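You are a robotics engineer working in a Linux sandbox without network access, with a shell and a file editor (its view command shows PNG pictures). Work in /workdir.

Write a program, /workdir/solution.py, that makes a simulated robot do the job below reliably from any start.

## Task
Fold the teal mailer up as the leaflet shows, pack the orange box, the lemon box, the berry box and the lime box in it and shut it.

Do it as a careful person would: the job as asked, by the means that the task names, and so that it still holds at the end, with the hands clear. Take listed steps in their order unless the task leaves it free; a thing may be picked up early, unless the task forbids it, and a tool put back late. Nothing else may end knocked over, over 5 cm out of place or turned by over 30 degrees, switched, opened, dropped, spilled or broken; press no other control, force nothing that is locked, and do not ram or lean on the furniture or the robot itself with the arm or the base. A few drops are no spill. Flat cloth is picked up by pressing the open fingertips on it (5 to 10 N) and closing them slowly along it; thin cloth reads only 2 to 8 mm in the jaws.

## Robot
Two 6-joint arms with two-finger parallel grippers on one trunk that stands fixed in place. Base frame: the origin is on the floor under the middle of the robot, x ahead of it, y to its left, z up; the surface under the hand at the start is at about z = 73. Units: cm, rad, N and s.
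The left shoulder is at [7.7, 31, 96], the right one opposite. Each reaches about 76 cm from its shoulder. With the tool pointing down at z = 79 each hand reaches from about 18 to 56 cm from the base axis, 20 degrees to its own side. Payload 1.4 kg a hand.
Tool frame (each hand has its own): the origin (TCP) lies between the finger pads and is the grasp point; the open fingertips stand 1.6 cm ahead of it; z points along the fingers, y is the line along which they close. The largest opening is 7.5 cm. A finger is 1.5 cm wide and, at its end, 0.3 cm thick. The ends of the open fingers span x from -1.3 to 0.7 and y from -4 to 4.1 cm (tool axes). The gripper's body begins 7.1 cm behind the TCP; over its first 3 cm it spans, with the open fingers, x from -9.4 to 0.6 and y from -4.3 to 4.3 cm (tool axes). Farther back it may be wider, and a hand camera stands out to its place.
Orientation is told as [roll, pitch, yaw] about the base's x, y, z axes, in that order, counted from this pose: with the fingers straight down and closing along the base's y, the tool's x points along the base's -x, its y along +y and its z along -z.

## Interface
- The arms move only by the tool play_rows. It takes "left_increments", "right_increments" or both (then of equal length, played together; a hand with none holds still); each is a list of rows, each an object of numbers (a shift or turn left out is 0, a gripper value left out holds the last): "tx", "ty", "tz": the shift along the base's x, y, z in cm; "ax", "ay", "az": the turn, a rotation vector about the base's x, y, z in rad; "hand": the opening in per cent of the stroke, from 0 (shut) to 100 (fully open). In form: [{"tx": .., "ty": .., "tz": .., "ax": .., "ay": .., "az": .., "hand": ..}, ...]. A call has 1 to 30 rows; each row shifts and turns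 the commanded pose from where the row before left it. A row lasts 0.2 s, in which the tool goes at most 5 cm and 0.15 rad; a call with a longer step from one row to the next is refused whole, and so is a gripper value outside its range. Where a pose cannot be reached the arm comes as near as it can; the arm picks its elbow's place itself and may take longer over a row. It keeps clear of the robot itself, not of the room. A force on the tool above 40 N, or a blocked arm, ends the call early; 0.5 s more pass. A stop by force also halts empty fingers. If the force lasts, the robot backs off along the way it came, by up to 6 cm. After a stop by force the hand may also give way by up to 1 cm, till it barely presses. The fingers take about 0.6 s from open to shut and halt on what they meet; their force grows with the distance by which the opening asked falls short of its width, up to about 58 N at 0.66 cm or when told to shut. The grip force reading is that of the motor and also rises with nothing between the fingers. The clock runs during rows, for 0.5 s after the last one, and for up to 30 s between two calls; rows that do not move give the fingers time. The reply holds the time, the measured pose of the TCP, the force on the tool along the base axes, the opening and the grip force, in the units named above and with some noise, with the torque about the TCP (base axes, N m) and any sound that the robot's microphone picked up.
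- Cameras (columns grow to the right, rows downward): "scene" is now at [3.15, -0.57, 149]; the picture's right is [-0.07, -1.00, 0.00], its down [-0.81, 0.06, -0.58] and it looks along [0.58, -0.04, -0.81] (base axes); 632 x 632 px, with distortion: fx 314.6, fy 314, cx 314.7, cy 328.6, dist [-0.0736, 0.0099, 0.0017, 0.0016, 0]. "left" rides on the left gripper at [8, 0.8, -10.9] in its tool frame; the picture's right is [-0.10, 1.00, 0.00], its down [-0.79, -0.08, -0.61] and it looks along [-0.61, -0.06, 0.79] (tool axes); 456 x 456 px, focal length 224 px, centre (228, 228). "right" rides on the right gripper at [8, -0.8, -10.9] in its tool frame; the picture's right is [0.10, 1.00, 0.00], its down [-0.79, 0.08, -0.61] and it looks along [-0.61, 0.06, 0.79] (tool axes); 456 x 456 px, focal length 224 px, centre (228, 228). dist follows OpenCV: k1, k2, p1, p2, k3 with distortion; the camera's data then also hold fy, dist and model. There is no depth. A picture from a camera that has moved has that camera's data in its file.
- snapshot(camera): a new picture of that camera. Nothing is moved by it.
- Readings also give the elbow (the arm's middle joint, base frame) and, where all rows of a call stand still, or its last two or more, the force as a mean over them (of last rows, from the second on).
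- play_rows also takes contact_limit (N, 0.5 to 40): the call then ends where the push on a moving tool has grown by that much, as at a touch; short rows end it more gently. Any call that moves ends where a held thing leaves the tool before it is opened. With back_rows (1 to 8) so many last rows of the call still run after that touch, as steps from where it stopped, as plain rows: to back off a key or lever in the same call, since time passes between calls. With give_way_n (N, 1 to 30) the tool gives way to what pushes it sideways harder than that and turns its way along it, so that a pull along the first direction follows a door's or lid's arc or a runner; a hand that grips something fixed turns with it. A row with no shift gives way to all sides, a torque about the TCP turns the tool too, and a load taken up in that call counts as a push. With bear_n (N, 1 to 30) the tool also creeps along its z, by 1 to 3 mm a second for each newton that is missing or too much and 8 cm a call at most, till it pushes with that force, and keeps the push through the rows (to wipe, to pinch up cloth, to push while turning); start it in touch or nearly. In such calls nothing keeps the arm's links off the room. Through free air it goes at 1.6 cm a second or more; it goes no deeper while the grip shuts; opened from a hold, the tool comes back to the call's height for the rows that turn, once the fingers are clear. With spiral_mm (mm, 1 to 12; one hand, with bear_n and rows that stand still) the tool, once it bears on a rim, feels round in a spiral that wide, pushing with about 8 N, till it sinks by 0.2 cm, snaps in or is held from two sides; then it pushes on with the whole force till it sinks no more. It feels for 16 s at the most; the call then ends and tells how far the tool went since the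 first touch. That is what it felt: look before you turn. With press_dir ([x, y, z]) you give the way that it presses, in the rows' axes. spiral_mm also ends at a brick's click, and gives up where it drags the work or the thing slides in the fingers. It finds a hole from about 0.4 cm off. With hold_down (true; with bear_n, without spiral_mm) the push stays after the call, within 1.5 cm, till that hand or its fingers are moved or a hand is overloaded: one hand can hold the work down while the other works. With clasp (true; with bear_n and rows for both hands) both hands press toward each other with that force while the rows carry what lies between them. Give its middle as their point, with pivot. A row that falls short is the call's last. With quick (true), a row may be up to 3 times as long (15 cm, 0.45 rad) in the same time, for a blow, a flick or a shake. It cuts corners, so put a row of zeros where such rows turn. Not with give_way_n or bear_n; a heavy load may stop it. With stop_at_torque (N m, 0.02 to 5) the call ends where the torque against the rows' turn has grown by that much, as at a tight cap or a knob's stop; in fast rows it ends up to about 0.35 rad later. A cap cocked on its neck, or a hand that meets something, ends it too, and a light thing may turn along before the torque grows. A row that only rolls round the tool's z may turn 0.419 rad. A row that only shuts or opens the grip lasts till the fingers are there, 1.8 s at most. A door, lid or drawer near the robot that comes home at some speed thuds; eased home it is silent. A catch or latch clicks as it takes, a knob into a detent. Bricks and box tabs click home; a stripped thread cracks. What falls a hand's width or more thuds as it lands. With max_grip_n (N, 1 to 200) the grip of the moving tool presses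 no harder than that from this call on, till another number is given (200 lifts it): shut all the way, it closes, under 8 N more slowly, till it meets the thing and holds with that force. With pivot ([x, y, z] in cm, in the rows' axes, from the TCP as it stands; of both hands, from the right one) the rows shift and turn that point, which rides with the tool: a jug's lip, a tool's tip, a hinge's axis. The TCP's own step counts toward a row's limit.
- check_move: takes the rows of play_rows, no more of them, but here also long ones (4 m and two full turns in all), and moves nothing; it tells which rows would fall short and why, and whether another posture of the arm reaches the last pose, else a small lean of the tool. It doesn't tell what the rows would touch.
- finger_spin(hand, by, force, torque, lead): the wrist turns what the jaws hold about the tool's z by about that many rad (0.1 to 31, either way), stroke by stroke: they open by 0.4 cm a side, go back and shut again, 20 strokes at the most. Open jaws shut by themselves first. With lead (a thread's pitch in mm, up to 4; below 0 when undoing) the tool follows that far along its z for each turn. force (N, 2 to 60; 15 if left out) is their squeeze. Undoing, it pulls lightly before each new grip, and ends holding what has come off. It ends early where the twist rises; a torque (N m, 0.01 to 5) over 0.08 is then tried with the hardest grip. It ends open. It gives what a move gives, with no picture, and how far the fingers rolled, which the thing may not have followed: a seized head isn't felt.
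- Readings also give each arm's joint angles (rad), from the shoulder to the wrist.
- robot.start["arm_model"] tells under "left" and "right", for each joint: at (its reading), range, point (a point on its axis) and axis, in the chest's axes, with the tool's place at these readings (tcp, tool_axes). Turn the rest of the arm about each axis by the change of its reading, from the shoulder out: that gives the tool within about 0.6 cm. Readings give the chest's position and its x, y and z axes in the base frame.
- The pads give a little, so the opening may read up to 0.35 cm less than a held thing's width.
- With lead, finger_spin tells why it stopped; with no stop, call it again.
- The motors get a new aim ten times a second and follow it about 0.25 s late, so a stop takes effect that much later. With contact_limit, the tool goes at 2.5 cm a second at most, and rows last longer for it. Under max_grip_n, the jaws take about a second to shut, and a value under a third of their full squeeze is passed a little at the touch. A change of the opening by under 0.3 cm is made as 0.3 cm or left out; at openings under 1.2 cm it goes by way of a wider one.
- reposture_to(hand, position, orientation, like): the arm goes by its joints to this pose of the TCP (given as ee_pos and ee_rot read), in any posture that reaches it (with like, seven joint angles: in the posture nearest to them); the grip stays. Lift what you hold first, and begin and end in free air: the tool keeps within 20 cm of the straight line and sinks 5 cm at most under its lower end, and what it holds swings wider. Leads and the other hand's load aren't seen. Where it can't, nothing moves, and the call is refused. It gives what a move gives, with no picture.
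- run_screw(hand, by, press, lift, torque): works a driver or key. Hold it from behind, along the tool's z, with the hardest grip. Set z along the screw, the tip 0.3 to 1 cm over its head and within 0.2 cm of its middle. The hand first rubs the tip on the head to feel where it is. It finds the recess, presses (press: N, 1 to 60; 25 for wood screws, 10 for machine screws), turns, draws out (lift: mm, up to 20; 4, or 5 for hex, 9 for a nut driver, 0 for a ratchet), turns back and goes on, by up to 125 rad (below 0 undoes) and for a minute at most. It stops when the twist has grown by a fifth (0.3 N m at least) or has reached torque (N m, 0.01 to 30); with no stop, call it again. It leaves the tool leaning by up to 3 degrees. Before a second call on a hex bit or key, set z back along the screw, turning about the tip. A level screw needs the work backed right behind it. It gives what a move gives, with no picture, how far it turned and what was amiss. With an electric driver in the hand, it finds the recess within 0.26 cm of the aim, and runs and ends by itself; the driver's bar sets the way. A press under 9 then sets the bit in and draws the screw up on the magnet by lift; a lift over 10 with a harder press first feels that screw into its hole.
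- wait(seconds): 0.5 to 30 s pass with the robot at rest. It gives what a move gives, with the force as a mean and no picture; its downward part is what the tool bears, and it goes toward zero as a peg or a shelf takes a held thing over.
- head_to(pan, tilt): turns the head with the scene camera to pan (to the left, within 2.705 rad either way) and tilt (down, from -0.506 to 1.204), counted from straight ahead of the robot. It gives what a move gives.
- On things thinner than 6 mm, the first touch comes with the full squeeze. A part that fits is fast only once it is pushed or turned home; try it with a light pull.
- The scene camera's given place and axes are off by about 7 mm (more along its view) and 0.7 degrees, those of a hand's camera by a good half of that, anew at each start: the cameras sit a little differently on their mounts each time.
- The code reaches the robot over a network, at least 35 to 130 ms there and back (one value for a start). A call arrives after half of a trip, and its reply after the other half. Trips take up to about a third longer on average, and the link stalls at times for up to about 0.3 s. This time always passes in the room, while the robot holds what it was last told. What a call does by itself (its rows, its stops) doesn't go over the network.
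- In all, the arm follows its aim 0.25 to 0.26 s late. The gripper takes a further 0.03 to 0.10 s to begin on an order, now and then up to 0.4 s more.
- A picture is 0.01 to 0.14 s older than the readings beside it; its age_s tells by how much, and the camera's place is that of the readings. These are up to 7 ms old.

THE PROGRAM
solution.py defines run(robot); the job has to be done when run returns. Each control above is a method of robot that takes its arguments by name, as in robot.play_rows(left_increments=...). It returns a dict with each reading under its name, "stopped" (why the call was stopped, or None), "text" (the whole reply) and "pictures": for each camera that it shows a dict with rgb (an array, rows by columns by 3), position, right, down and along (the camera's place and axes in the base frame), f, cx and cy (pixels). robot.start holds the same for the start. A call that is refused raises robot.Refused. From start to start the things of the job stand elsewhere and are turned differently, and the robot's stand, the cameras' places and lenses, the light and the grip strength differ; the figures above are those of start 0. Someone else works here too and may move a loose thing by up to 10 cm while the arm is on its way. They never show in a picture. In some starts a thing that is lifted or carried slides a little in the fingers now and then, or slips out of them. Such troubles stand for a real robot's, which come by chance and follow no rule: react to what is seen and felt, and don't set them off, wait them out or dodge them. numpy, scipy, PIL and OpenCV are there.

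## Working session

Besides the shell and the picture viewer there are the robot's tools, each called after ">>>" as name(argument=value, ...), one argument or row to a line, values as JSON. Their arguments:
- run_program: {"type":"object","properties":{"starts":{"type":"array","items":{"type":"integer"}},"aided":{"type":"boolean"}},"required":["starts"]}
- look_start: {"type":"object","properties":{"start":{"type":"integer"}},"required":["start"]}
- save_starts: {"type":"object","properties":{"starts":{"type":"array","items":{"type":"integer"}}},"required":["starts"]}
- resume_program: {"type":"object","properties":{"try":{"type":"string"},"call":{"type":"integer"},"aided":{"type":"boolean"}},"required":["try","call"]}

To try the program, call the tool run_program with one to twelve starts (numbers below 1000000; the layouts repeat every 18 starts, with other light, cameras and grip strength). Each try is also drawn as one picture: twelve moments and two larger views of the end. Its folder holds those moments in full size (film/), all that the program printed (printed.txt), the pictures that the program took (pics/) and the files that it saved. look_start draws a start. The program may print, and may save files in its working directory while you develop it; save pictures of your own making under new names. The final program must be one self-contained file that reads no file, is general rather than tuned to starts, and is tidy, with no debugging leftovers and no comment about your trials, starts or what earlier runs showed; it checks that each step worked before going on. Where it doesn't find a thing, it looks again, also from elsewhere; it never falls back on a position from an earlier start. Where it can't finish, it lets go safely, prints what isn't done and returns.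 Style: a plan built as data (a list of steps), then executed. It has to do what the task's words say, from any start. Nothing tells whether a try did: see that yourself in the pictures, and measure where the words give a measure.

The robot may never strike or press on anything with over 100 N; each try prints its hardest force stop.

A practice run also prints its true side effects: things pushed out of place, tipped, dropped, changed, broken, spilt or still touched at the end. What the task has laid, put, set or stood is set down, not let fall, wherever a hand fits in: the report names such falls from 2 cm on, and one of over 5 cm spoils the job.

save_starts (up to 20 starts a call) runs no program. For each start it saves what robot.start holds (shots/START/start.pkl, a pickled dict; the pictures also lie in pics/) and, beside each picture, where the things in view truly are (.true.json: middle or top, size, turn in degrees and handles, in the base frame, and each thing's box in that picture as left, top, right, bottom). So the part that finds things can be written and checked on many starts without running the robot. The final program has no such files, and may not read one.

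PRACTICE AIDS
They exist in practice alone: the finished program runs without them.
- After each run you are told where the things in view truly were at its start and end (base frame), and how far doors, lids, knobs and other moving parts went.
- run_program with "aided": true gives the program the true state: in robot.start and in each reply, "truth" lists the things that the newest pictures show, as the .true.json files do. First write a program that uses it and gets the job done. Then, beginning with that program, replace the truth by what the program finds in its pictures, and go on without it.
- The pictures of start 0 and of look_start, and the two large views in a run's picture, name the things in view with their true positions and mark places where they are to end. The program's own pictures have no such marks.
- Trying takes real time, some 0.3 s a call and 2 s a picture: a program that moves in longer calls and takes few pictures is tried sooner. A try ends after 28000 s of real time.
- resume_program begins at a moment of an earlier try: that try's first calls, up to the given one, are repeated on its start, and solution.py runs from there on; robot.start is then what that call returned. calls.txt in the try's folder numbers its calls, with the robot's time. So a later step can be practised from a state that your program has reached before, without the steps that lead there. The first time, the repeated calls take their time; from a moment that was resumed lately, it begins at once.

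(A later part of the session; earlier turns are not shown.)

```bash
cd /workdir; ls; ls src dev; wc -l src/* dev/*.py; cat dev/mk.sh; cat src/a_geom.py
```

```text
__pycache__
dev
pics
runs
shots
solution.py
src
start0
dev:
an2.py
base.py
cal0.py
crop.py
dbg.py
dims.py
e1.py
e2.py
e3.py
e4.py
e5.py
e6.py
e7.py
fit0.py
job.py
k.py
lib0.py
mk.sh
off.py
t_find.py
util.py
x1.py
x2.py
x3.py
x4.py
x5.py
x6.py
x7.py

src:
a_geom.py
b_vision.py
c_robot.py
d_cal.py
e_job.py
  187 src/a_geom.py
  159 src/b_vision.py
  261 src/c_robot.py
   48 src/d_cal.py
  185 src/e_job.py
   28 dev/an2.py
   47 dev/base.py
   29 dev/cal0.py
    8 dev/crop.py
   72 dev/dbg.py
   15 dev/dims.py
   25 dev/e1.py
   30 dev/e2.py
   20 dev/e3.py
   28 dev/e4.py
   36 dev/e5.py
   32 dev/e6.py
   22 dev/e7.py
   72 dev/fit0.py
   37 dev/job.py
   20 dev/k.py
   63 dev/lib0.py
   99 dev/off.py
   18 dev/t_find.py
   20 dev/util.py
   28 dev/x1.py
   11 dev/x2.py
   24 dev/x3.py
   15 dev/x4.py
   43 dev/x5.py
   26 dev/x6.py
   29 dev/x7.py
 1737 total
#!/bin/sh
# mk.sh experiment [run step]
cd /workdir
cat src/[a-y]_*.py dev/dbg.py > solution.py
python - "$2" "$3" >> solution.py <<'P'
import sys,base64,glob,pickle
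if sys.argv[1]:
    f=glob.glob(f'runs/{int(sys.argv[1]):03d}_*/ck{sys.argv[2]}.pkl')[0]; b=open(f,'rb').read()
    print('CK=',repr(base64.b64encode(b).decode())); print(f,'call',pickle.loads(b)['n'],file=sys.stderr)
else: print('CK=None')
P
cat dev/base.py "$1" >> solution.py
python -m py_compile solution.py
import copy
import itertools
import re

import cv2
import numpy as np
from scipy.ndimage import map_coordinates
from scipy.optimize import least_squares
from scipy.spatial.transform import Rotation

SIDES = {"left": -1, "right": 1}        # sign of each hand's side along the mailer's length
TABLE_Z = 73.0
UP = np.array([0.0, 0.0, 1.0])


class Trouble(Exception):
    """A step could not be done."""


# ---------------------------------------------------------------- geometry

def turn(vector):
    return cv2.Rodrigues(np.asarray(vector, float))[0]


def turn_vector(matrix):
    return Rotation.from_matrix(matrix).as_rotvec()


def about(axis, degrees):
    return turn(np.asarray(axis, float) * np.radians(degrees))


def unit(vector):
    vector = np.asarray(vector, float)
    return vector / np.linalg.norm(vector, axis=-1, keepdims=True)


def wrap(degrees, period=360.0):
    return (degrees + period / 2) % period - period / 2


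FINGERS_DOWN = np.diag([-1.0, 1.0, -1.0])


def read_rotation(angles):
    return Rotation.from_euler("xyz", angles).as_matrix() @ FINGERS_DOWN


# ---------------------------------------------------------------- the mailer
# Flat coordinates (cm): u along the floor's length, v toward the lid, w out of the inner face.

CARD = 0.16
WALL = 5.0              # height of the walls
HALF_V = 4.89           # creases of the front and back wall
EAR_U = 8.05            # creases of the ears
SIDE_U = 8.28           # creases of the outer side walls
LID_U = 7.46            # creases of the lid's wings
LID = 9.58              # depth of the lid


def _panels():
    """name: (parent, point on the crease, crease axis, outline), parents first."""
    def both(half):
        return half + [(-u, v) for u, v in reversed(half)]

    notch = [(1.1 * np.cos(a), -9.9 + 1.05 * np.sin(a)) for a in np.radians([70, 35, 0])]
    panels = {
        "floor": (None, (0, 0), (1, 0), both([(SIDE_U, -HALF_V), (SIDE_U, HALF_V)])),
        "front": ("floor", (0, -HALF_V), (-1, 0), both(notch + [(EAR_U, -9.9), (EAR_U, -HALF_V)])),
        "back": ("floor", (0, HALF_V), (1, 0), both([(EAR_U, HALF_V), (EAR_U, 9.89)])),
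        "lid": ("back", (0, 9.89), (1, 0), both([(LID_U, 9.89), (LID_U, 19.47)])),
        "tuck": ("lid", (0, 19.47), (1, 0),
                 both([(7.0, 19.47), (7.0, 22.0), (6.75, 22.95), (6.0, 23.7), (5.0, 23.95)])),
    }
    ear = [(EAR_U, 5.08), (12.15, 5.08), (12.5, 5.45), (12.5, 8.05), (10.2, 9.6), (EAR_U, 9.72)]
    right = {
        "front ear": ("front", EAR_U, [(u, -v) for u, v in reversed(ear)]),
        "back ear": ("back", EAR_U, ear),
        "outer": ("floor", SIDE_U, [(SIDE_U, -4.9), (13.29, -4.9), (13.29, 4.9), (SIDE_U, 4.9)]),
        "rim": ("{} outer", 13.29, [(13.29, -4.65), (13.76, -4.65), (13.76, 4.65), (13.29, 4.65)]),
        "inner": ("{} rim", 13.76, [(13.76, -4.62), (18.58, -4.32), (18.58, 4.32), (13.76, 4.62)]),
        "wing": ("lid", LID_U, [(LID_U, 10.0), (8.7, 10.5), (9.7, 11.3), (10.7, 12.5),
                                (11.58, 14.1), (11.58, 17.6), (LID_U, 19.0)]),
    }
    for side, s in SIDES.items():
        for name, (parent, crease, outline) in right.items():
            outline = [(s * u, v) for u, v in outline][::s]
            panels[f"{side} {name}"] = (parent.format(side), (s * crease, 0), (0, -s), outline)
    return {name: (parent, np.r_[point, 0.0], np.r_[axis, 0.0], np.c_[outline, np.zeros(len(outline))])
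            for name, (parent, point, axis, outline) in panels.items()}


PANELS = _panels()


class Mailer:
    """Where the mailer lies (x, y, yaw) and how far each crease is folded, all angles in degrees."""

    def __init__(self, values):
        self.values = {name: 0.0 for name in PANELS if name != "floor"} | values

    def __getitem__(self, key):
        return self.values[key]

    def but(self, changes):
        return Mailer(self.values | changes)

    @property
    def axes(self):
        return about(UP, self["yaw"])

    @property
    def origin(self):
        return np.array([self["x"], self["y"], TABLE_Z])

    def place(self, point):
        """From the mailer's axes (u, v, height over the table) to the base frame."""
        return np.asarray(point, float) @ self.axes.T + self.origin

    def local(self, point):
        return (np.asarray(point, float) - self.origin) @ self.axes

    def frames(self):
        """For each panel, the rotation and shift that take its flat coordinates to the base frame."""
        frames = {"floor": (self.axes, self.origin + UP * CARD / 2)}
        for name, (parent, point, axis, _) in PANELS.items():
            if parent:
                rot, shift = frames[parent]
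                fold = about(axis, self[name])
                frames[name] = (rot @ fold, shift + rot @ (point - fold @ point))
        return frames

    def outlines(self):
        return {name: PANELS[name][3] @ rot.T + shift for name, (rot, shift) in self.frames().items()}


# ---------------------------------------------------------------- arm kinematics

JOINTS = [0, 1, 3, 4, 5, 6]


class Chain:
    """The six joints of one arm."""

    def __init__(self, start, side):
        model = start["arm_model"][side]
        chest = np.array(start["chest position"], float)
        self.zero = np.array(model["at"])[JOINTS]
        self.limits = np.array(model["range"])[JOINTS]
        self.points = np.array(model["point"])[JOINTS] + chest
        self.axes = unit(np.array(model["axis"])[JOINTS])
        self.tcp = np.array(model["tcp"]) + chest
        self.tool = Rotation.from_matrix(np.array(model["tool_axes"]).T).as_matrix()

    def adjusted(self, offsets, shift, tilt):
        """This chain with offsets in its joints, and with its shoulder shifted and tilted."""
        chain, rot, shoulder = copy.copy(self), turn(np.r_[tilt, 0.0]), self.points[0]
        chain.zero, chain.axes, chain.tool = self.zero - offsets, self.axes @ rot.T, rot @ self.tool
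        chain.points, chain.tcp = ((p - shoulder) @ rot.T + shoulder + shift for p in (self.points, self.tcp))
        return chain

    def links(self, q):
        """The TCP, the tool's axes, and a point and the direction of each joint's axis."""
        rot, shift, points, axes = np.eye(3), np.zeros(3), [], []
        for point, axis, angle in zip(self.points, self.axes, q - self.zero):
            points.append(rot @ point + shift)
            axes.append(rot @ axis)
            step = turn(axis * angle)
            shift = shift + rot @ (point - step @ point)
            rot = rot @ step
        return rot @ self.tcp + shift, rot @ self.tool, np.array(points), np.array(axes)

    def pose(self, q):
        return self.links(q)[:2]

    def solve(self, position, rotation, q, lever=20.0):
        """Joint angles near q for a pose, and by how much (cm) they miss it."""
        for _ in range(60):
            tcp, tool, points, axes = self.links(q)
            miss = np.r_[position - tcp, lever * cv2.Rodrigues(rotation @ tool.T)[0].ravel()]
            if np.linalg.norm(miss) < 0.005:
                break
            jac = np.vstack([np.cross(axes, tcp - points).T, lever * axes.T])
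            step = np.linalg.solve(jac.T @ jac + 0.5 * np.eye(6), jac.T @ miss)
            q = q + step * min(1.0, 0.4 / np.abs(step).max())
        return q, np.linalg.norm(miss)
```

```bash
cd /workdir; cat src/b_vision.py src/c_robot.py
```

```text
# ---------------------------------------------------------------- pictures

class View:
    """A picture, with its camera's place and the colour measures that the searches use."""

    def __init__(self, camera, picture):
        self.camera, self.joints, self.rgb = camera, None, picture["rgb"]
        self.position = np.array(picture["position"], float)
        axes = np.array([picture["right"], picture["down"], picture["along"]], float).T
        self.axes = Rotation.from_matrix(axes).as_matrix()
        self.told = (self.position, self.axes)
        self.focal = np.array([picture["f"], picture.get("fy", picture["f"])], float)
        self.centre = np.array([picture["cx"], picture["cy"]], float)
        self.dist = np.array(picture.get("dist", np.zeros(5)), float)
        self.smooth = cv2.GaussianBlur(self.rgb.astype(np.float32), (0, 0), 0.7)
        red, green, blue = np.moveaxis(self.smooth + 4, 2, 0)
        self.cyan = np.minimum(np.log(green / red), np.log(blue / red))
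        self.yellow = np.minimum(np.log(green / blue), np.log(red / blue))
        self.contrast = blue - red

    def ride_on(self, arm):
        """Keep the camera's place in the tool's frame, with the angles that the joints had."""
        tcp, tool = arm.chain.pose(arm.joints)
        self.told = ((self.position - tcp) @ tool, tool.T @ self.axes)
        self.joints = arm.joints - BACKLASH * arm.lead / FRICTION

    def project(self, points):
        local = (np.asarray(points, float) - self.position) @ self.axes
        depth = np.maximum(local[..., 2], 1e-3)
        x, y = np.clip(local[..., 0] / depth, -1.5, 1.5), np.clip(local[..., 1] / depth, -1.5, 1.5)
        k1, k2, p1, p2, k3 = self.dist
        r2 = x * x + y * y
        gain = 1 + r2 * (k1 + r2 * (k2 + r2 * k3))
        bent = np.stack([x * gain + 2 * p1 * x * y + p2 * (r2 + 2 * x * x),
                         y * gain + p1 * (r2 + 2 * y * y) + 2 * p2 * x * y], -1)
        return bent * self.focal + self.centre

    def sample(self, image, pixels, outside=0.0):
        return map_coordinates(image, [pixels[..., 1], pixels[..., 0]], order=1, cval=outside)

    def from_above(self, image, xs, ys, z):
        """The image as it would look on the level plane z, rows along xs and columns along ys."""
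        grid = np.stack(np.broadcast_arrays(xs[:, None], ys[None, :], z), -1)
        pixels = self.project(grid).astype(np.float32)
        return cv2.remap(image, pixels[..., 0], pixels[..., 1], cv2.INTER_LINEAR)


TEAL, WOOD = 0.33, 0.28         # least cyan of the mailer, least yellow of the table


def find_blank(view):
    """The flat blank's rough place in a scene picture, and the share of it that shows as teal."""
    cell, reach = 0.5, 26
    xs, ys = np.arange(-10, 95, cell), np.arange(-60, 60, cell)
    teal = view.from_above((view.cyan > TEAL).astype(np.float32), xs, ys, TABLE_Z)
    wood = view.from_above((view.yellow > WOOD).astype(np.float32), xs, ys, TABLE_Z)
    size = int(2 * reach / cell) + 1
    best = (-np.inf, None)
    for yaw in range(-180, 180, 4):
        shape = np.zeros((size, size), np.uint8)
        for outline in Mailer({"x": reach, "y": reach, "yaw": yaw}).outlines().values():
            cv2.fillPoly(shape, [np.round(outline[:, 1::-1] / cell).astype(np.int32)], 1)
        rim = cv2.dilate(shape, np.ones((9, 9))) - shape
        score = (cv2.matchTemplate(teal - wood, shape.astype(np.float32), cv2.TM_CCORR)
                 - cv2.matchTemplate(teal, rim.astype(np.float32), cv2.TM_CCORR)) / shape.sum()
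        i, j = np.unravel_index(score.argmax(), score.shape)
        if score[i, j] > best[0]:
            best = (score[i, j], Mailer({"x": xs[i] + reach, "y": ys[j] + reach, "yaw": float(yaw)}))
    return best[1], best[0]


def _edge_points(spacing=0.45):
    """For each panel, points along its outline and the outward direction there."""
    result = {}
    for name, (_, _, _, outline) in PANELS.items():
        points, outward = [], []
        for a, b in zip(outline, np.roll(outline, -1, 0)):
            length = np.linalg.norm(b - a)
            if length > 0.9:
                for t in np.linspace(0.35 / length, 1 - 0.35 / length, int(length / spacing)):
                    points.append(a + t * (b - a))
                    outward.append(np.cross(b - a, UP) / length)
        result[name] = (np.array(points), np.array(outward))
    return result


EDGES = _edge_points()


class Edges:
    """Points of the mailer's outline, each matched to a place in one picture."""

    def __init__(self, view, mailer, reach):
        self.view = view
        frames = mailer.frames()
        cover = np.zeros(view.cyan.shape, np.uint8)
        for outline in mailer.outlines().values():
            if ((outline - view.position) @ view.axes[:, 2]).min() > 1:
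                cv2.fillPoly(cover, [np.round(view.project(outline) * 16).astype(np.int32)], 1, shift=4)
        self.matches = {}
        steps = np.arange(-reach - 2.5, reach + 2.6, 0.5)
        for name, (flat, outward) in EDGES.items():
            rot, shift = frames[name]
            points = flat @ rot.T + shift
            pixels = view.project(points)
            along = view.project(points + 0.05 * np.cross(UP, outward) @ rot.T) - pixels
            normal = unit(along[:, ::-1] * [1, -1] + 1e-9)
            normal *= np.sign(((view.project(points + 0.05 * outward @ rot.T) - pixels) * normal).sum(1))[:, None]
            face = np.sign(((view.project(points + 0.05 * rot[:, 2]) - pixels) * normal).sum(1))
            flat = flat + face[:, None] * UP * CARD / 2
            pixels = view.project(flat @ rot.T + shift)
            free = sum(view.sample(cover, pixels + k * normal, 1) for k in (2.5, 4.0)) == 0
            line = pixels[:, None] + steps[:, None] * normal[:, None]
            cyan, yellow, contrast = (view.sample(image, line) for image in (view.cyan, view.yellow, view.contrast))
            drop = contrast[:, 4:-6] - contrast[:, 6:-4]
            peak = (drop >= contrast[:, 3:-7] - contrast[:, 5:-5]) & (drop > contrast[:, 5:-5] - contrast[:, 7:-3])
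            found = peak & (cyan[:, :-10] > TEAL) & (yellow[:, 10:] > WOOD) & (drop > 0.2 * (contrast[:, :-10] - contrast[:, 10:]))
            pick = np.where(found, np.abs(steps[5:-5]), np.inf).argmin(1)
            keep = free & found.any(1) & ((points - view.position) @ view.axes[:, 2] > 3)
            if keep.any():
                window = np.take_along_axis(contrast, pick[:, None] + np.arange(1, 10), 1)
                weight = np.maximum(-np.diff(window, axis=1), 0) ** 2 + 1e-9
                offset = steps[pick + 5] + weight @ np.arange(-1.75, 1.8, 0.5) / weight.sum(1)
                self.matches[name] = (flat[keep], (pixels + offset[:, None] * normal)[keep], normal[keep])

    def misses(self, frames):
        """Distances (px) of the matched places from the outline."""
        if not self.matches:
            return np.zeros(0)
        points = np.vstack([flat @ frames[name][0].T + frames[name][1] for name, (flat, _, _) in self.matches.items()])
        pixels, normals = (np.vstack([match[k] for match in self.matches.values()]) for k in (1, 2))
        return ((self.view.project(points) - pixels) * normals).sum(1)


def soften(misses, scale):
    """Residuals whose squares sum to a Cauchy loss."""
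    return np.sign(misses) * np.sqrt(np.log1p((misses / scale) ** 2))


def fit_outline(views, unpack, spreads, reaches, extra=lambda x: []):
    """Fit parameters (about zero, with these spreads) to the mailer's outline in the pictures.

    unpack(x) places the views' cameras and returns the mailer. Gives x and each view's misses.
    """
    x = np.zeros(len(spreads))
    for reach in reaches:
        mailer = unpack(x)
        edges = [Edges(view, mailer, reach) for view in views]
        scale = max(0.6, reach / 5)

        def residuals(x):
            frames = unpack(x).frames()
            return np.concatenate([0.6 * soften(e.misses(frames), scale) for e in edges] + [x / spreads, extra(x)])

        x = least_squares(residuals, x, x_scale=spreads, max_nfev=6).x
    frames = unpack(x).frames()
    return x, [e.misses(frames) for e in edges]


# ---------------------------------------------------------------- the arms

TIP = np.array([0.0, 0.0, 1.6])                 # end of the shut fingers, tool frame
STROKE = 7.5
STIFFNESS = np.array([80.0, 70.0, 80.0, 10.0, 10.0, 10.0])              # N m / rad
FRICTION = np.array([0.004, 0.014, 0.0125, 0.009, 0.007, 0.0065])       # rad that a joint trails by
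BACKLASH = np.array([0.0025, 0.001, 0.001, 0.001, 0.0017, 0.0015])      # rad that a link trails its motor by
SAG = np.array([0.0, -0.005, 0.003, 0.003, 0.0, 0.0])
BODY_LIMITS = (([0.0, 0.0, -21.6], 23.0), ([10.0, 0.0, -12.5], 18.5))   # wrist and camera: least x
MIDDLE = np.array([0.6, 0.6, 1.6, 0.9, 1.57, 0.0])                      # a posture to start searches from


class Pose:
    """Where the fingertip is to be, the tool's axes, and the force (N) and torque (N cm) it is to exert there.

    pace is the way (cm) per row on the straight line to this pose; with None the joints swing straight there.
    """

    def __init__(self, tip, axes, force=(0, 0, 0), opening=None, pace=2.0):
        self.tip, self.axes, self.opening, self.pace = np.array(tip, float), axes, opening, pace
        self.force = np.r_[force, np.zeros(6 - len(force))]

    def shifted(self, shift, force=(0, 0, 0), opening=None, pace=2.0):
        return Pose(self.tip + shift, self.axes, force, opening, pace)

    def toward(self, other, share):
        axes = turn(share * turn_vector(other.axes @ self.axes.T)) @ self.axes
        return Pose(self.tip + share * (other.tip - self.tip), axes,
                    self.force + share * (other.force - self.force), other.opening)

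    def rows_to(self, other, pace):
        """How many rows the way to another pose takes."""
        angle = np.linalg.norm(turn_vector(other.axes @ self.axes.T))
        return max(np.linalg.norm(other.tip - self.tip) / pace, angle / min(0.13, 0.04 + 0.045 * pace),
                   np.linalg.norm(other.force[:3] - self.force[:3]) / 8)


class Arm:
    """One arm: its calibration, its readings and what it was last told."""

    def __init__(self, start, side):
        self.side, self.chain = side, Chain(start, side)
        self.true, self.mount = self.chain, np.zeros(6)
        self.read(start)
        self.forget_aim()

    def read(self, reply):
        self.joints = np.array(reply[f"{self.side}_joint angles"], float)[JOINTS]
        self.opening = reply[f"{self.side}_opening"]
        self.told = (np.array(reply[f"{self.side}_ee_pos"], float), read_rotation(reply[f"{self.side}_ee_rot"]))

    def forget_aim(self):
        """Take the arm's present place for its aim, as the robot does after a stop."""
        self.aim = self.told
        self.wanted, self.lead, self.trim = self.joints.copy(), np.zeros(6), np.zeros(6)
        self.force = np.zeros(6)

    def pose_at(self, joints):
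        tcp, axes = self.true.pose(joints)
        return Pose(tcp + axes @ TIP, axes)

    @property
    def pose(self):
        return self.pose_at(self.joints)

    @property
    def goal(self):
        return self.pose_at(self.wanted).shifted(0, self.force)

    def solve(self, pose, near=None, margin=0.03):
        """The joint readings for a pose, or None where it is out of reach."""
        q, miss = self.true.solve(pose.tip - pose.axes @ TIP, pose.axes, MIDDLE if near is None else near)
        low, high = self.chain.limits.T
        inside = (q > low + margin).all() and (q < high - margin).all() and q[2] > 0.35 + margin
        return q if miss < 0.05 and inside else None

    def clear_of_body(self, pose):
        """Whether the wrist and the camera keep their distance from the robot's chest."""
        return min((pose.tip + pose.axes @ point)[0] - least for point, least in BODY_LIMITS) > 0

    def reaches(self, poses, margin=0.1):
        return all(self.clear_of_body(pose) and self.solve(pose, margin=margin) is not None for pose in poses)

    def easy_axes(self, points):
        """The most upright axes, the camera toward the shoulder, in which the fingertip gets to all the points."""
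        away = np.mean(points, 0) - self.chain.points[0]
        yaw = np.degrees(np.arctan2(-away[1], -away[0]))
        for pitch in (0, 10, 20, 30, 38):
            axes = tool_axes(yaw, pitch)
            if self.reaches((Pose(point, axes) for point in points), 0.2):
                break
        return axes

    def tip_jacobian(self, joints):
        tcp, tool, points, axes = self.true.links(joints)
        return np.c_[np.cross(axes, tcp + tool @ TIP - points), axes].T

    def track(self, poses):
        """(joints, force, opening) for each row of the way through the poses."""
        rows, last, joints = [], self.goal, self.wanted
        for pose in poses:
            if pose.pace is None:
                first, joints = joints, self.reach(pose)
                way = [self.pose_at(first + k / 8 * (joints - first)) for k in range(9)]
                count = 1 + int(8 * max(a.rows_to(b, 4.0) for a, b in zip(way, way[1:])))
                rows += [(first + k / count * (joints - first), pose.force, pose.opening) for k in range(1, count + 1)]
            else:
                count = 1 + int(last.rows_to(pose, pose.pace))
                for k in range(1, count + 1):
                    between = last.toward(pose, k / count)
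                    joints = self.reach(between, joints)
                    rows.append((joints, between.force, between.opening))
            last = pose
        return rows

    def reach(self, pose, near=None):
        joints = self.solve(pose, near, margin=0.0)
        if joints is None:
            raise Trouble(f"the {self.side} hand cannot reach {pose.tip.round(1)}")
        return joints

    def advance(self, joints, force):
        """Move the aim so that the joints come to these angles against friction and a force; gives the step."""
        self.lead = np.clip(self.lead + 3 * (joints - self.wanted), -FRICTION, FRICTION)
        self.wanted, self.force = joints, force
        bend = self.tip_jacobian(joints).T @ force / 100 / STIFFNESS
        low, high = self.chain.limits.T
        aim = self.chain.pose(np.clip(joints + self.lead + self.trim + bend - SAG, low + 0.01, high - 0.01))
        step = np.r_[aim[0] - self.aim[0], turn_vector(aim[1] @ self.aim[1].T)]
        self.aim = aim
        return step


def row_at(rows, share):
    """The row of (joints, force, opening) at a share of the way through a track."""
    place = max(share * len(rows) - 1, 0)
    (joints, force, _), after = rows[int(place)], rows[min(int(np.ceil(place)), len(rows) - 1)]
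    return joints + place % 1 * (after[0] - joints), force + place % 1 * (after[1] - force), after[2]


class Rig:
    """The robot: moves the calibrated arms and takes pictures."""

    def __init__(self, robot):
        self.robot = robot
        self.arms = {side: Arm(robot.start, side) for side in SIDES}
        self.scene_error = np.zeros(6)
        self.reply, self.clicks = robot.start, 0

    def take(self, reply):
        self.reply = reply
        self.clicks += "click" in str(reply.get("heard"))
        for arm in self.arms.values():
            arm.read(reply)

    def play(self, tracks, holding=False, **options):
        """Play rows of (joints, force, opening), for one arm or for both at once."""
        count = max(len(rows) for rows in tracks.values())
        waiting = [{side: row_at(rows, (k + 1) / count) for side, rows in tracks.items()} for k in range(count)]
        while waiting:
            played, done = {side: [] for side in tracks}, []
            for number, rows in enumerate(waiting):
                if len(done) > 24:
                    break
                steps = {side: self.arms[side].advance(*row[:2]) for side, row in rows.items()}
                parts = 1 + int(max(max(np.linalg.norm(s[:3]) / 4.9, np.linalg.norm(s[3:]) / 0.148)
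                                    for s in steps.values()))
                done += [number + 1] * parts
                for side, step in steps.items():
                    row = dict(zip(("tx", "ty", "tz", "ax", "ay", "az"), map(float, step / parts)))
                    if rows[side][2] is not None:
                        row["hand"] = float(np.clip(100 * rows[side][2] / STROKE, 0, 100))
                    played[side] += [row] * parts
            self.take(self.robot.play_rows(**{f"{side}_increments": rows for side, rows in played.items()}, **options))
            stop = self.reply["stopped"]
            if stop and "left the tool" in stop and not holding:
                for side in tracks:
                    self.arms[side].aim = self.arms[side].told
                waiting = waiting[done[int(re.search(r"row (\d+)", stop).group(1)) - 1] - 1:]
            elif stop:
                for side in tracks:
                    self.arms[side].forget_aim()
                raise Trouble(f"a move was cut short: {stop}")
            elif "out of reach" in self.reply["text"]:
                raise Trouble("a pose was out of reach")
            else:
                waiting = waiting[done[-1]:]

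    def move(self, side, *poses, **options):
        self.move_both({side: poses}, **options)

    def wait(self, seconds):
        self.take(self.robot.wait(seconds=seconds))

    def move_both(self, paths, **options):
        for side, poses in paths.items():
            if poses[0].pace is None:
                self.arms[side].trim = np.zeros(6)
        self.play({side: self.arms[side].track(poses) for side, poses in paths.items()}, **options)

    def move_together(self, stages):
        """Move hands through lists of poses, stage by stage, so that they begin and end each stage at once."""
        for paths in zip(*stages.values()):
            self.move_both(dict(zip(stages, paths)))

    def settle(self, *sides, within=0.12, tries=3):
        """Take out what the free hands still miss their goals by."""
        for _ in range(tries):
            arms = [self.arms[side] for side in sides]
            arms = [arm for arm in arms if np.linalg.norm(arm.pose.tip - arm.goal.tip) > within]
            if not arms:
                return
            for arm in arms:
                miss = arm.wanted - arm.joints
                moving = np.abs(miss) > 0.0015
                arm.trim = np.where(moving, arm.trim + miss * 0.8, arm.trim)
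                arm.lead = np.where(moving & (miss * arm.lead < 0), 0.6 * FRICTION * np.sign(miss), arm.lead)
            self.play({arm.side: [(arm.wanted, arm.force, None)] for arm in arms})

    def look(self, camera):
        picture = self.robot.snapshot(camera=camera)["pictures"][camera]
        view = View(camera, picture)
        if camera in self.arms:
            view.ride_on(self.arms[camera])
        self.place_camera(view)
        return view

    def place_camera(self, view):
        """Put a view's camera where the calibration has it."""
        position, axes = view.told
        if view.camera in self.arms:
            arm = self.arms[view.camera]
            tcp, tool = arm.true.pose(view.joints)
            view.position, view.axes = tcp + tool @ (position + arm.mount[:3]), tool @ turn(arm.mount[3:]) @ axes
        else:
            view.position, view.axes = position + self.scene_error[:3], turn(self.scene_error[3:]) @ axes


def tool_axes(yaw, pitch=0.0, lean=0.0, toward=0.0):
    """Fingers down with the camera on the side `yaw`, that side dipped by `pitch`, then leaned to point `toward`."""
    side = about(UP, toward) @ [1.0, 0.0, 0.0]
    return about(np.cross(side, UP), lean) @ about(UP, yaw) @ about([0, 1, 0], pitch) @ np.diag([1.0, -1.0, -1.0])


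class Stance:
    """A way to hold a hand at the mailer. Places and angles are written for the right hand, mirrored for the left."""

    def __init__(self, mailer, side, yaw=0.0, pitch=0.0, lean=0.0, toward=90.0):
        sign, axes = SIDES[side], tool_axes(yaw, pitch, lean, toward)
        self.origin, self.frame = mailer.origin, mailer.axes * [sign, 1, 1]
        self.axes = self.frame @ axes * [1, sign, 1]
        self.corner = 0.55 * np.clip(pitch / 10, -1, 1) * self.axes[:, 0]      # the fingertip's lower corner
        self.across = -self.frame @ axes[:, 1]

    def at(self, point, force=(0, 0, 0), opening=None, pace=2.0, finger=0.0):
        """The pose with the fingertip, or a finger that far along the jaws' line, at a point (u, v, height)."""
        lever, force = self.corner + finger * self.across, self.frame @ np.asarray(force, float)
        return Pose(self.origin + self.frame @ np.asarray(point, float) - lever, self.axes,
                    np.r_[force, np.cross(lever, force)], opening, pace)
```

```bash
cd /workdir; cat src/d_cal.py src/e_job.py
```

```text
FINGERTIPS = np.array([[0.5, -4.03, 1.6], [0.5, 4.03, 1.6]])      # open, tool frame


def fingertip_misses(views):
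    """Where the open fingertips show in one hand's pictures, as a function of its camera's mount error."""
    view = copy.copy(views[0])
    bright = np.max([other.smooth.max(2) for other in views], 0)
    position, axes = view.position, view.axes = view.told
    found = []
    for tip in FINGERTIPS:
        column, row = view.project(tip).astype(int)
        patch = cv2.resize(bright[row - 20:row + 40, column - 30:column + 30], None, fx=4, fy=4)
        dark = np.percentile(patch, 3)
        mask = patch < dark + 0.4 * (np.percentile(patch[:120], 50) - dark)
        _, labels, stats, _ = cv2.connectedComponentsWithStats(mask.astype(np.uint8))
        rows, columns = np.nonzero(labels == 1 + stats[1:, cv2.CC_STAT_AREA].argmax())
        top = np.array([columns[rows < rows.min() + 8].mean(), rows.min()])
        found.append((top + 0.5) / 4 - 0.5 + [column - 30, row - 20])

    def misses(mount):
        view.position, view.axes = position + mount[:3], turn(mount[3:]) @ axes
        return (view.project(FINGERTIPS) - found).ravel()

    return misses


def calibrate(rig, views, mailer):
    """Fit the blank's place and the arms' and cameras' errors to pictures of the flat blank."""
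    arms = list(rig.arms.values())
    tips = [fingertip_misses([view for view in views if view.camera == arm.side]) for arm in arms]
    per_arm = np.r_[[0.02] * 6, 0.8, 0.5, 0.4, 0.012, 0.012, [0.3] * 3, [0.006] * 3]
    spreads = np.r_[3.0, 3.0, 5.0, [0.6] * 3, [0.01] * 3, per_arm, per_arm]

    def unpack(x):
        rig.scene_error = x[3:9]
        for arm, errors in zip(arms, x[9:].reshape(2, -1)):
            arm.true, arm.mount = arm.chain.adjusted(errors[:6], errors[6:9], errors[9:11]), errors[11:]
        for view in views:
            rig.place_camera(view)
        return mailer.but({"x": mailer["x"] + x[0], "y": mailer["y"] + x[1], "yaw": mailer["yaw"] + x[2]})

    def fingertips(_):
        return np.concatenate([4 * soften(misses(arm.mount), 1.5) for arm, misses in zip(arms, tips)])

    x, misses = fit_outline(views, unpack, spreads, [24, 14, 8, 4, 2.5, 2], fingertips)
    return unpack(x), misses


# ---------------------------------------------------------------- the job

OTHER = {"left": "right", "right": "left"}
CENTRE = np.array([0.0, 6.0, 0.15])     # middle of the flat blank's upper face
FOLLOW = 0.8            # share of the fingers' way that a blank dragged by them goes
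GAP = 7.8               # between the open fingertips


def stays(angle):
    """The angle that a crease springs back to from this one."""
    return 0.6 * (angle - 15)


def outside(mailer, side, panel, u, v, clear=0.4):
    """A point off a panel's outer face and the direction into that face, as the hand on that side sees them."""
    rot, shift = mailer.frames()[panel]
    mirror = np.array([SIDES[side], 1, 1])
    point = mailer.local(rot @ (np.array([u, v, -clear]) * mirror) + shift)
    return point * mirror, rot[:, 2] @ mailer.axes * mirror


def grip_pose(place, half_turn, pitch, lean=0):
    """The pose that takes a box lying at (x, y, yaw) across its width."""
    x, y, yaw = place
    axes = tool_axes(yaw + half_turn, pitch, lean, yaw + half_turn + 90)
    middle = np.array([x, y, TABLE_Z + 1.15])
    return Pose(middle + axes[:, 2] * (0.6 - 0.55 * np.sin(np.radians(pitch))) / np.cos(np.radians(pitch)), axes)


class Job:
    def __init__(self, robot):
        self.rig = Rig(robot)
        self.mailer = None

    def note(self, *what):
        pass

    def rest_pose(self, side):
        return Pose([26, -26 * SIDES[side], 90], tool_axes(-110 * SIDES[side]), opening=0, pace=None)

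    def rest(self, *sides):
        self.rig.move_both({side: [self.rest_pose(side)] for side in sides})

    def stroke(self, goal, spots):
        """Press fingertips on these spots of the flat blank and slide it toward a goal; it follows only in part."""
        paths = {}
        for side, spot in spots.items():
            arm, start, end = self.rig.arms[side], self.mailer.place(spot), goal.place(spot)
            centre, swing = self.mailer.place(CENTRE), wrap(goal["yaw"] - self.mailer["yaw"])
            shift = goal.place(CENTRE) - centre
            way = [centre + t * shift + about(UP, t * swing) @ (start - centre) for t in np.linspace(0, 1 / FOLLOW, 7)]
            axes = arm.easy_axes(way)
            drags = [-8 * UP + 3.5 * unit(b - a) for a, b in zip(way, way[1:])]
            paths[side] = ([Pose(start + 7 * UP, axes, opening=0, pace=None)],
                           [Pose(start + UP, axes), Pose(start, axes, -2 * UP, pace=0.4), Pose(start, axes, -8 * UP)],
                           [Pose(point, axes, drag, pace=1.0) for point, drag in zip(way[1:], drags)],
                           [Pose(way[-1], axes, -8 * UP), Pose(way[-1], axes), Pose(way[-1] + 7 * UP, axes)])
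        self.rig.move_together(paths)

    def square_up(self, x):
        for _ in range(12):
            mailer, final = self.mailer, Mailer({"x": x, "y": 0.0, "yaw": -90.0})
            swing, shift = wrap(final["yaw"] - mailer["yaw"]), final.place(CENTRE) - mailer.place(CENTRE)
            if abs(swing) < 3 and np.linalg.norm(shift) < 1.2:
                return
            if np.linalg.norm(shift) > 4:
                shift *= min(1, 10 / np.linalg.norm(shift))
                side = "left" if (mailer.place(CENTRE) + shift / 2)[1] > 0 else "right"
                near = mailer.local([34, -6 * SIDES[side], TABLE_Z] - shift) - CENTRE
                spots, swing = {side: CENTRE + near * min(1, 5 / np.linalg.norm(near))}, 0
            else:
                swing = np.clip(swing, -35, 35)
                spots = {side: CENTRE + about(UP, -90 - mailer["yaw"] - swing / FOLLOW / 2) @ [11 * sign, 0, 0]
                         for side, sign in SIDES.items()}
            goal = mailer.but({"yaw": mailer["yaw"] + swing})
            corner = goal.origin + mailer.place(CENTRE) + shift - goal.place(CENTRE)
            self.stroke(goal.but({"x": corner[0], "y": corner[1]}), spots)
            self.rest(*spots)
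            self.see()

    def pinch(self, side, panel, crease, way, length, least=8, target=45, press=14, bear=0.3):
        """Lift a flat panel's edge: one finger stands on the card, the other carries the edge round it.

        crease is the point (u, v) of the crease to work at, way the direction (degrees) from there to the edge.
        """
        rig, arm, first = self.rig, self.rig.arms[side], max(self.mailer[panel], 0.0)
        out, yaw = about(UP, way)[:, 0], 0 if way else -90
        gap = GAP - 0.8
        behind = gap - length * np.cos(np.radians(first))
        anchor = np.r_[crease, 0.1] - behind * out

        def pose(roll, gap, force, share=0.0, opening=None, lift=0.0, pace=2.0):
            """The hand rolled about the standing finger; the other one takes a share of the force."""
            along = np.cos(np.radians(roll - 1.2)) * out + np.sin(np.radians(roll - 1.2)) * UP
            return Stance(self.mailer, side, yaw, max(pitch, np.interp(roll, (5, 25), (0, 28))), roll - 1.2, way).at(
                anchor + lift * UP + share * gap * along, -force * UP, opening, pace, out.sum() * gap * (share - 0.5))

        for pitch in range(least, 40, 4):
            if arm.reaches(pose(roll, GAP, 0, lift=lift) for roll in (0, 10, 20, 30) for lift in (0, 6)):
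                break
        rig.move(side, pose(0, GAP, 0, opening=STROKE, lift=6, pace=None), pose(0, GAP, 0, lift=0.7), max_grip_n=9)
        rig.settle(side)
        rig.move(side, pose(0, GAP, 2, 0.5, pace=0.3), pose(0, GAP, press / 2, bear), pose(0, GAP, press, bear))
        rig.move(side, *[pose(0, gap, press, bear, gap - 2.8)] * 7)
        first_gap = arm.opening
        rate = length / (length + behind)
        for angles in np.array_split(np.arange(first + 3, target + 1, 3.0), 3):
            path = []
            for angle in angles:
                roll = rate * (angle - first)
                gap = behind * np.cos(np.radians(roll)) + length * np.cos(np.radians(angle - roll))
                path.append(pose(roll, gap, min(press + roll, 21), 0, gap - 2.8))
            rig.move(side, *path, holding=True)
            print(" p%d o%.1f>%.1f a%s" % (pitch, first_gap, arm.opening, tr(rig, panel)), end="")
            if arm.opening < gap - 2.2:
                break
        else:
            rig.wait(4)
        back = min(roll, rate * max(stays(target) - first, 0))
        rig.move(side, pose(back, gap, press), pose(back, GAP, 6, 0, STROKE), pose(back, GAP, 3), pose(back, GAP, 0, lift=0.5),
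                 pose(back, GAP, 0, lift=4), pose(0, GAP, 0, lift=6))
        print(" ->", tr(rig, panel))

    def ramp(self, side, panel, *place):
        for _ in range(8):
            try:
                self.pinch(side, panel, *place)
            except Trouble as trouble:
                print(trouble)
                goal = self.rig.arms[side].goal
                self.rig.move(side, goal.shifted(UP, opening=STROKE), goal.shifted(6 * UP))
            self.see()
            if self.mailer[panel] > 11:
                return
        raise Trouble(f"the edge of the {panel} panel did not come up")

    def hold(self, side, spot, stance, opening=0, force=12):
        """Press the card down at a spot (u, v) and stay there."""
        stance, spot = Stance(self.mailer, side, *stance), np.r_[spot, 0.15]
        above = stance.at(spot).shifted(-8 * stance.axes[:, 2], opening=opening, pace=None)
        self.rig.move(side, above, stance.at(spot + UP), stance.at(spot, -2 * UP, pace=0.4), stance.at(spot, -force * UP))

    def withdraw(self, side):
        """Ease off, back the hand out along its fingers and take it to its rest."""
        goal = self.rig.arms[side].goal
        self.rig.move(side, goal.shifted(0), goal.shifted(0.6 * UP), goal.shifted(0.6 * UP - 8 * goal.axes[:, 2]))
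        self.rest(side)

    def arc(self, side, panel, keys, stiffness=0.0, step=5):
        """Poses of a fingertip that follows a panel's outer face; keys are (angle, u, v, clearance, *stance).

        The finger leans on the panel as hard as a crease of that stiffness (N cm per degree) pushes back.
        """
        keys, poses, (_, crease, axis, _) = np.array(keys, float), [], PANELS[panel]
        for first, last in zip(keys, keys[1:]):
            for angle, u, v, clear, *stance in np.linspace(first, last, 2 + int(abs(last[0] - first[0]) / step))[1:]:
                point, inward = outside(self.mailer.but({panel: angle}), side, panel, u, v, clear)
                point[2] = max(point[2], 0.4)
                lever = np.linalg.norm(np.cross([SIDES[side] * u, v, 0] - crease, axis))
                push = stiffness * max(angle - max(self.mailer[panel], stays(angle)), 0) / lever
                poses.append(Stance(self.mailer, side, *stance).at(point, push * inward, opening=0, pace=0.8))
        return poses

    def grips(self, side, box, goal, pitches=(0, 12, 24, 36, 45)):
        """Ways to hold a box that reach both where it is and where it is to go: pairs of poses, the best first."""
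        arm, found = self.rig.arms[side], []
        for lean, pitch, flip, turned in itertools.product((0, 10, -10), pitches, (0, 180), (0, 180)):
            pair = [grip_pose(place, half, pitch, lean) for place, half in ((box, flip), (goal, turned))]
            if all(arm.solve(pose.shifted(rise * UP), margin=0.1) is not None for pose in pair for rise in (0, 6)):
                found.append(pair)
        return found

    def carry(self, side, take, put):
        rig, arm = self.rig, self.rig.arms[side]
        rig.move(side, take.shifted(7 * UP, opening=5.6, pace=None), take.shifted(2.5 * UP))
        rig.settle(side)
        rig.move(side, take.shifted(0, pace=1.0))
        rig.move(side, *[take.shifted(0, opening=0)] * 5, max_grip_n=15)
        self.note("gripped %.2f" % arm.opening)
        rig.move(side, take.shifted(3.5 * UP), put.shifted(3.5 * UP, pace=3.0), put.shifted(UP))
        rig.settle(side)
        rig.move(side, put.shifted(0, -UP, pace=0.4))
        rig.move(side, *[put.shifted(0, opening=5.0)] * 3, put.shifted(6 * UP), max_grip_n=200)
```

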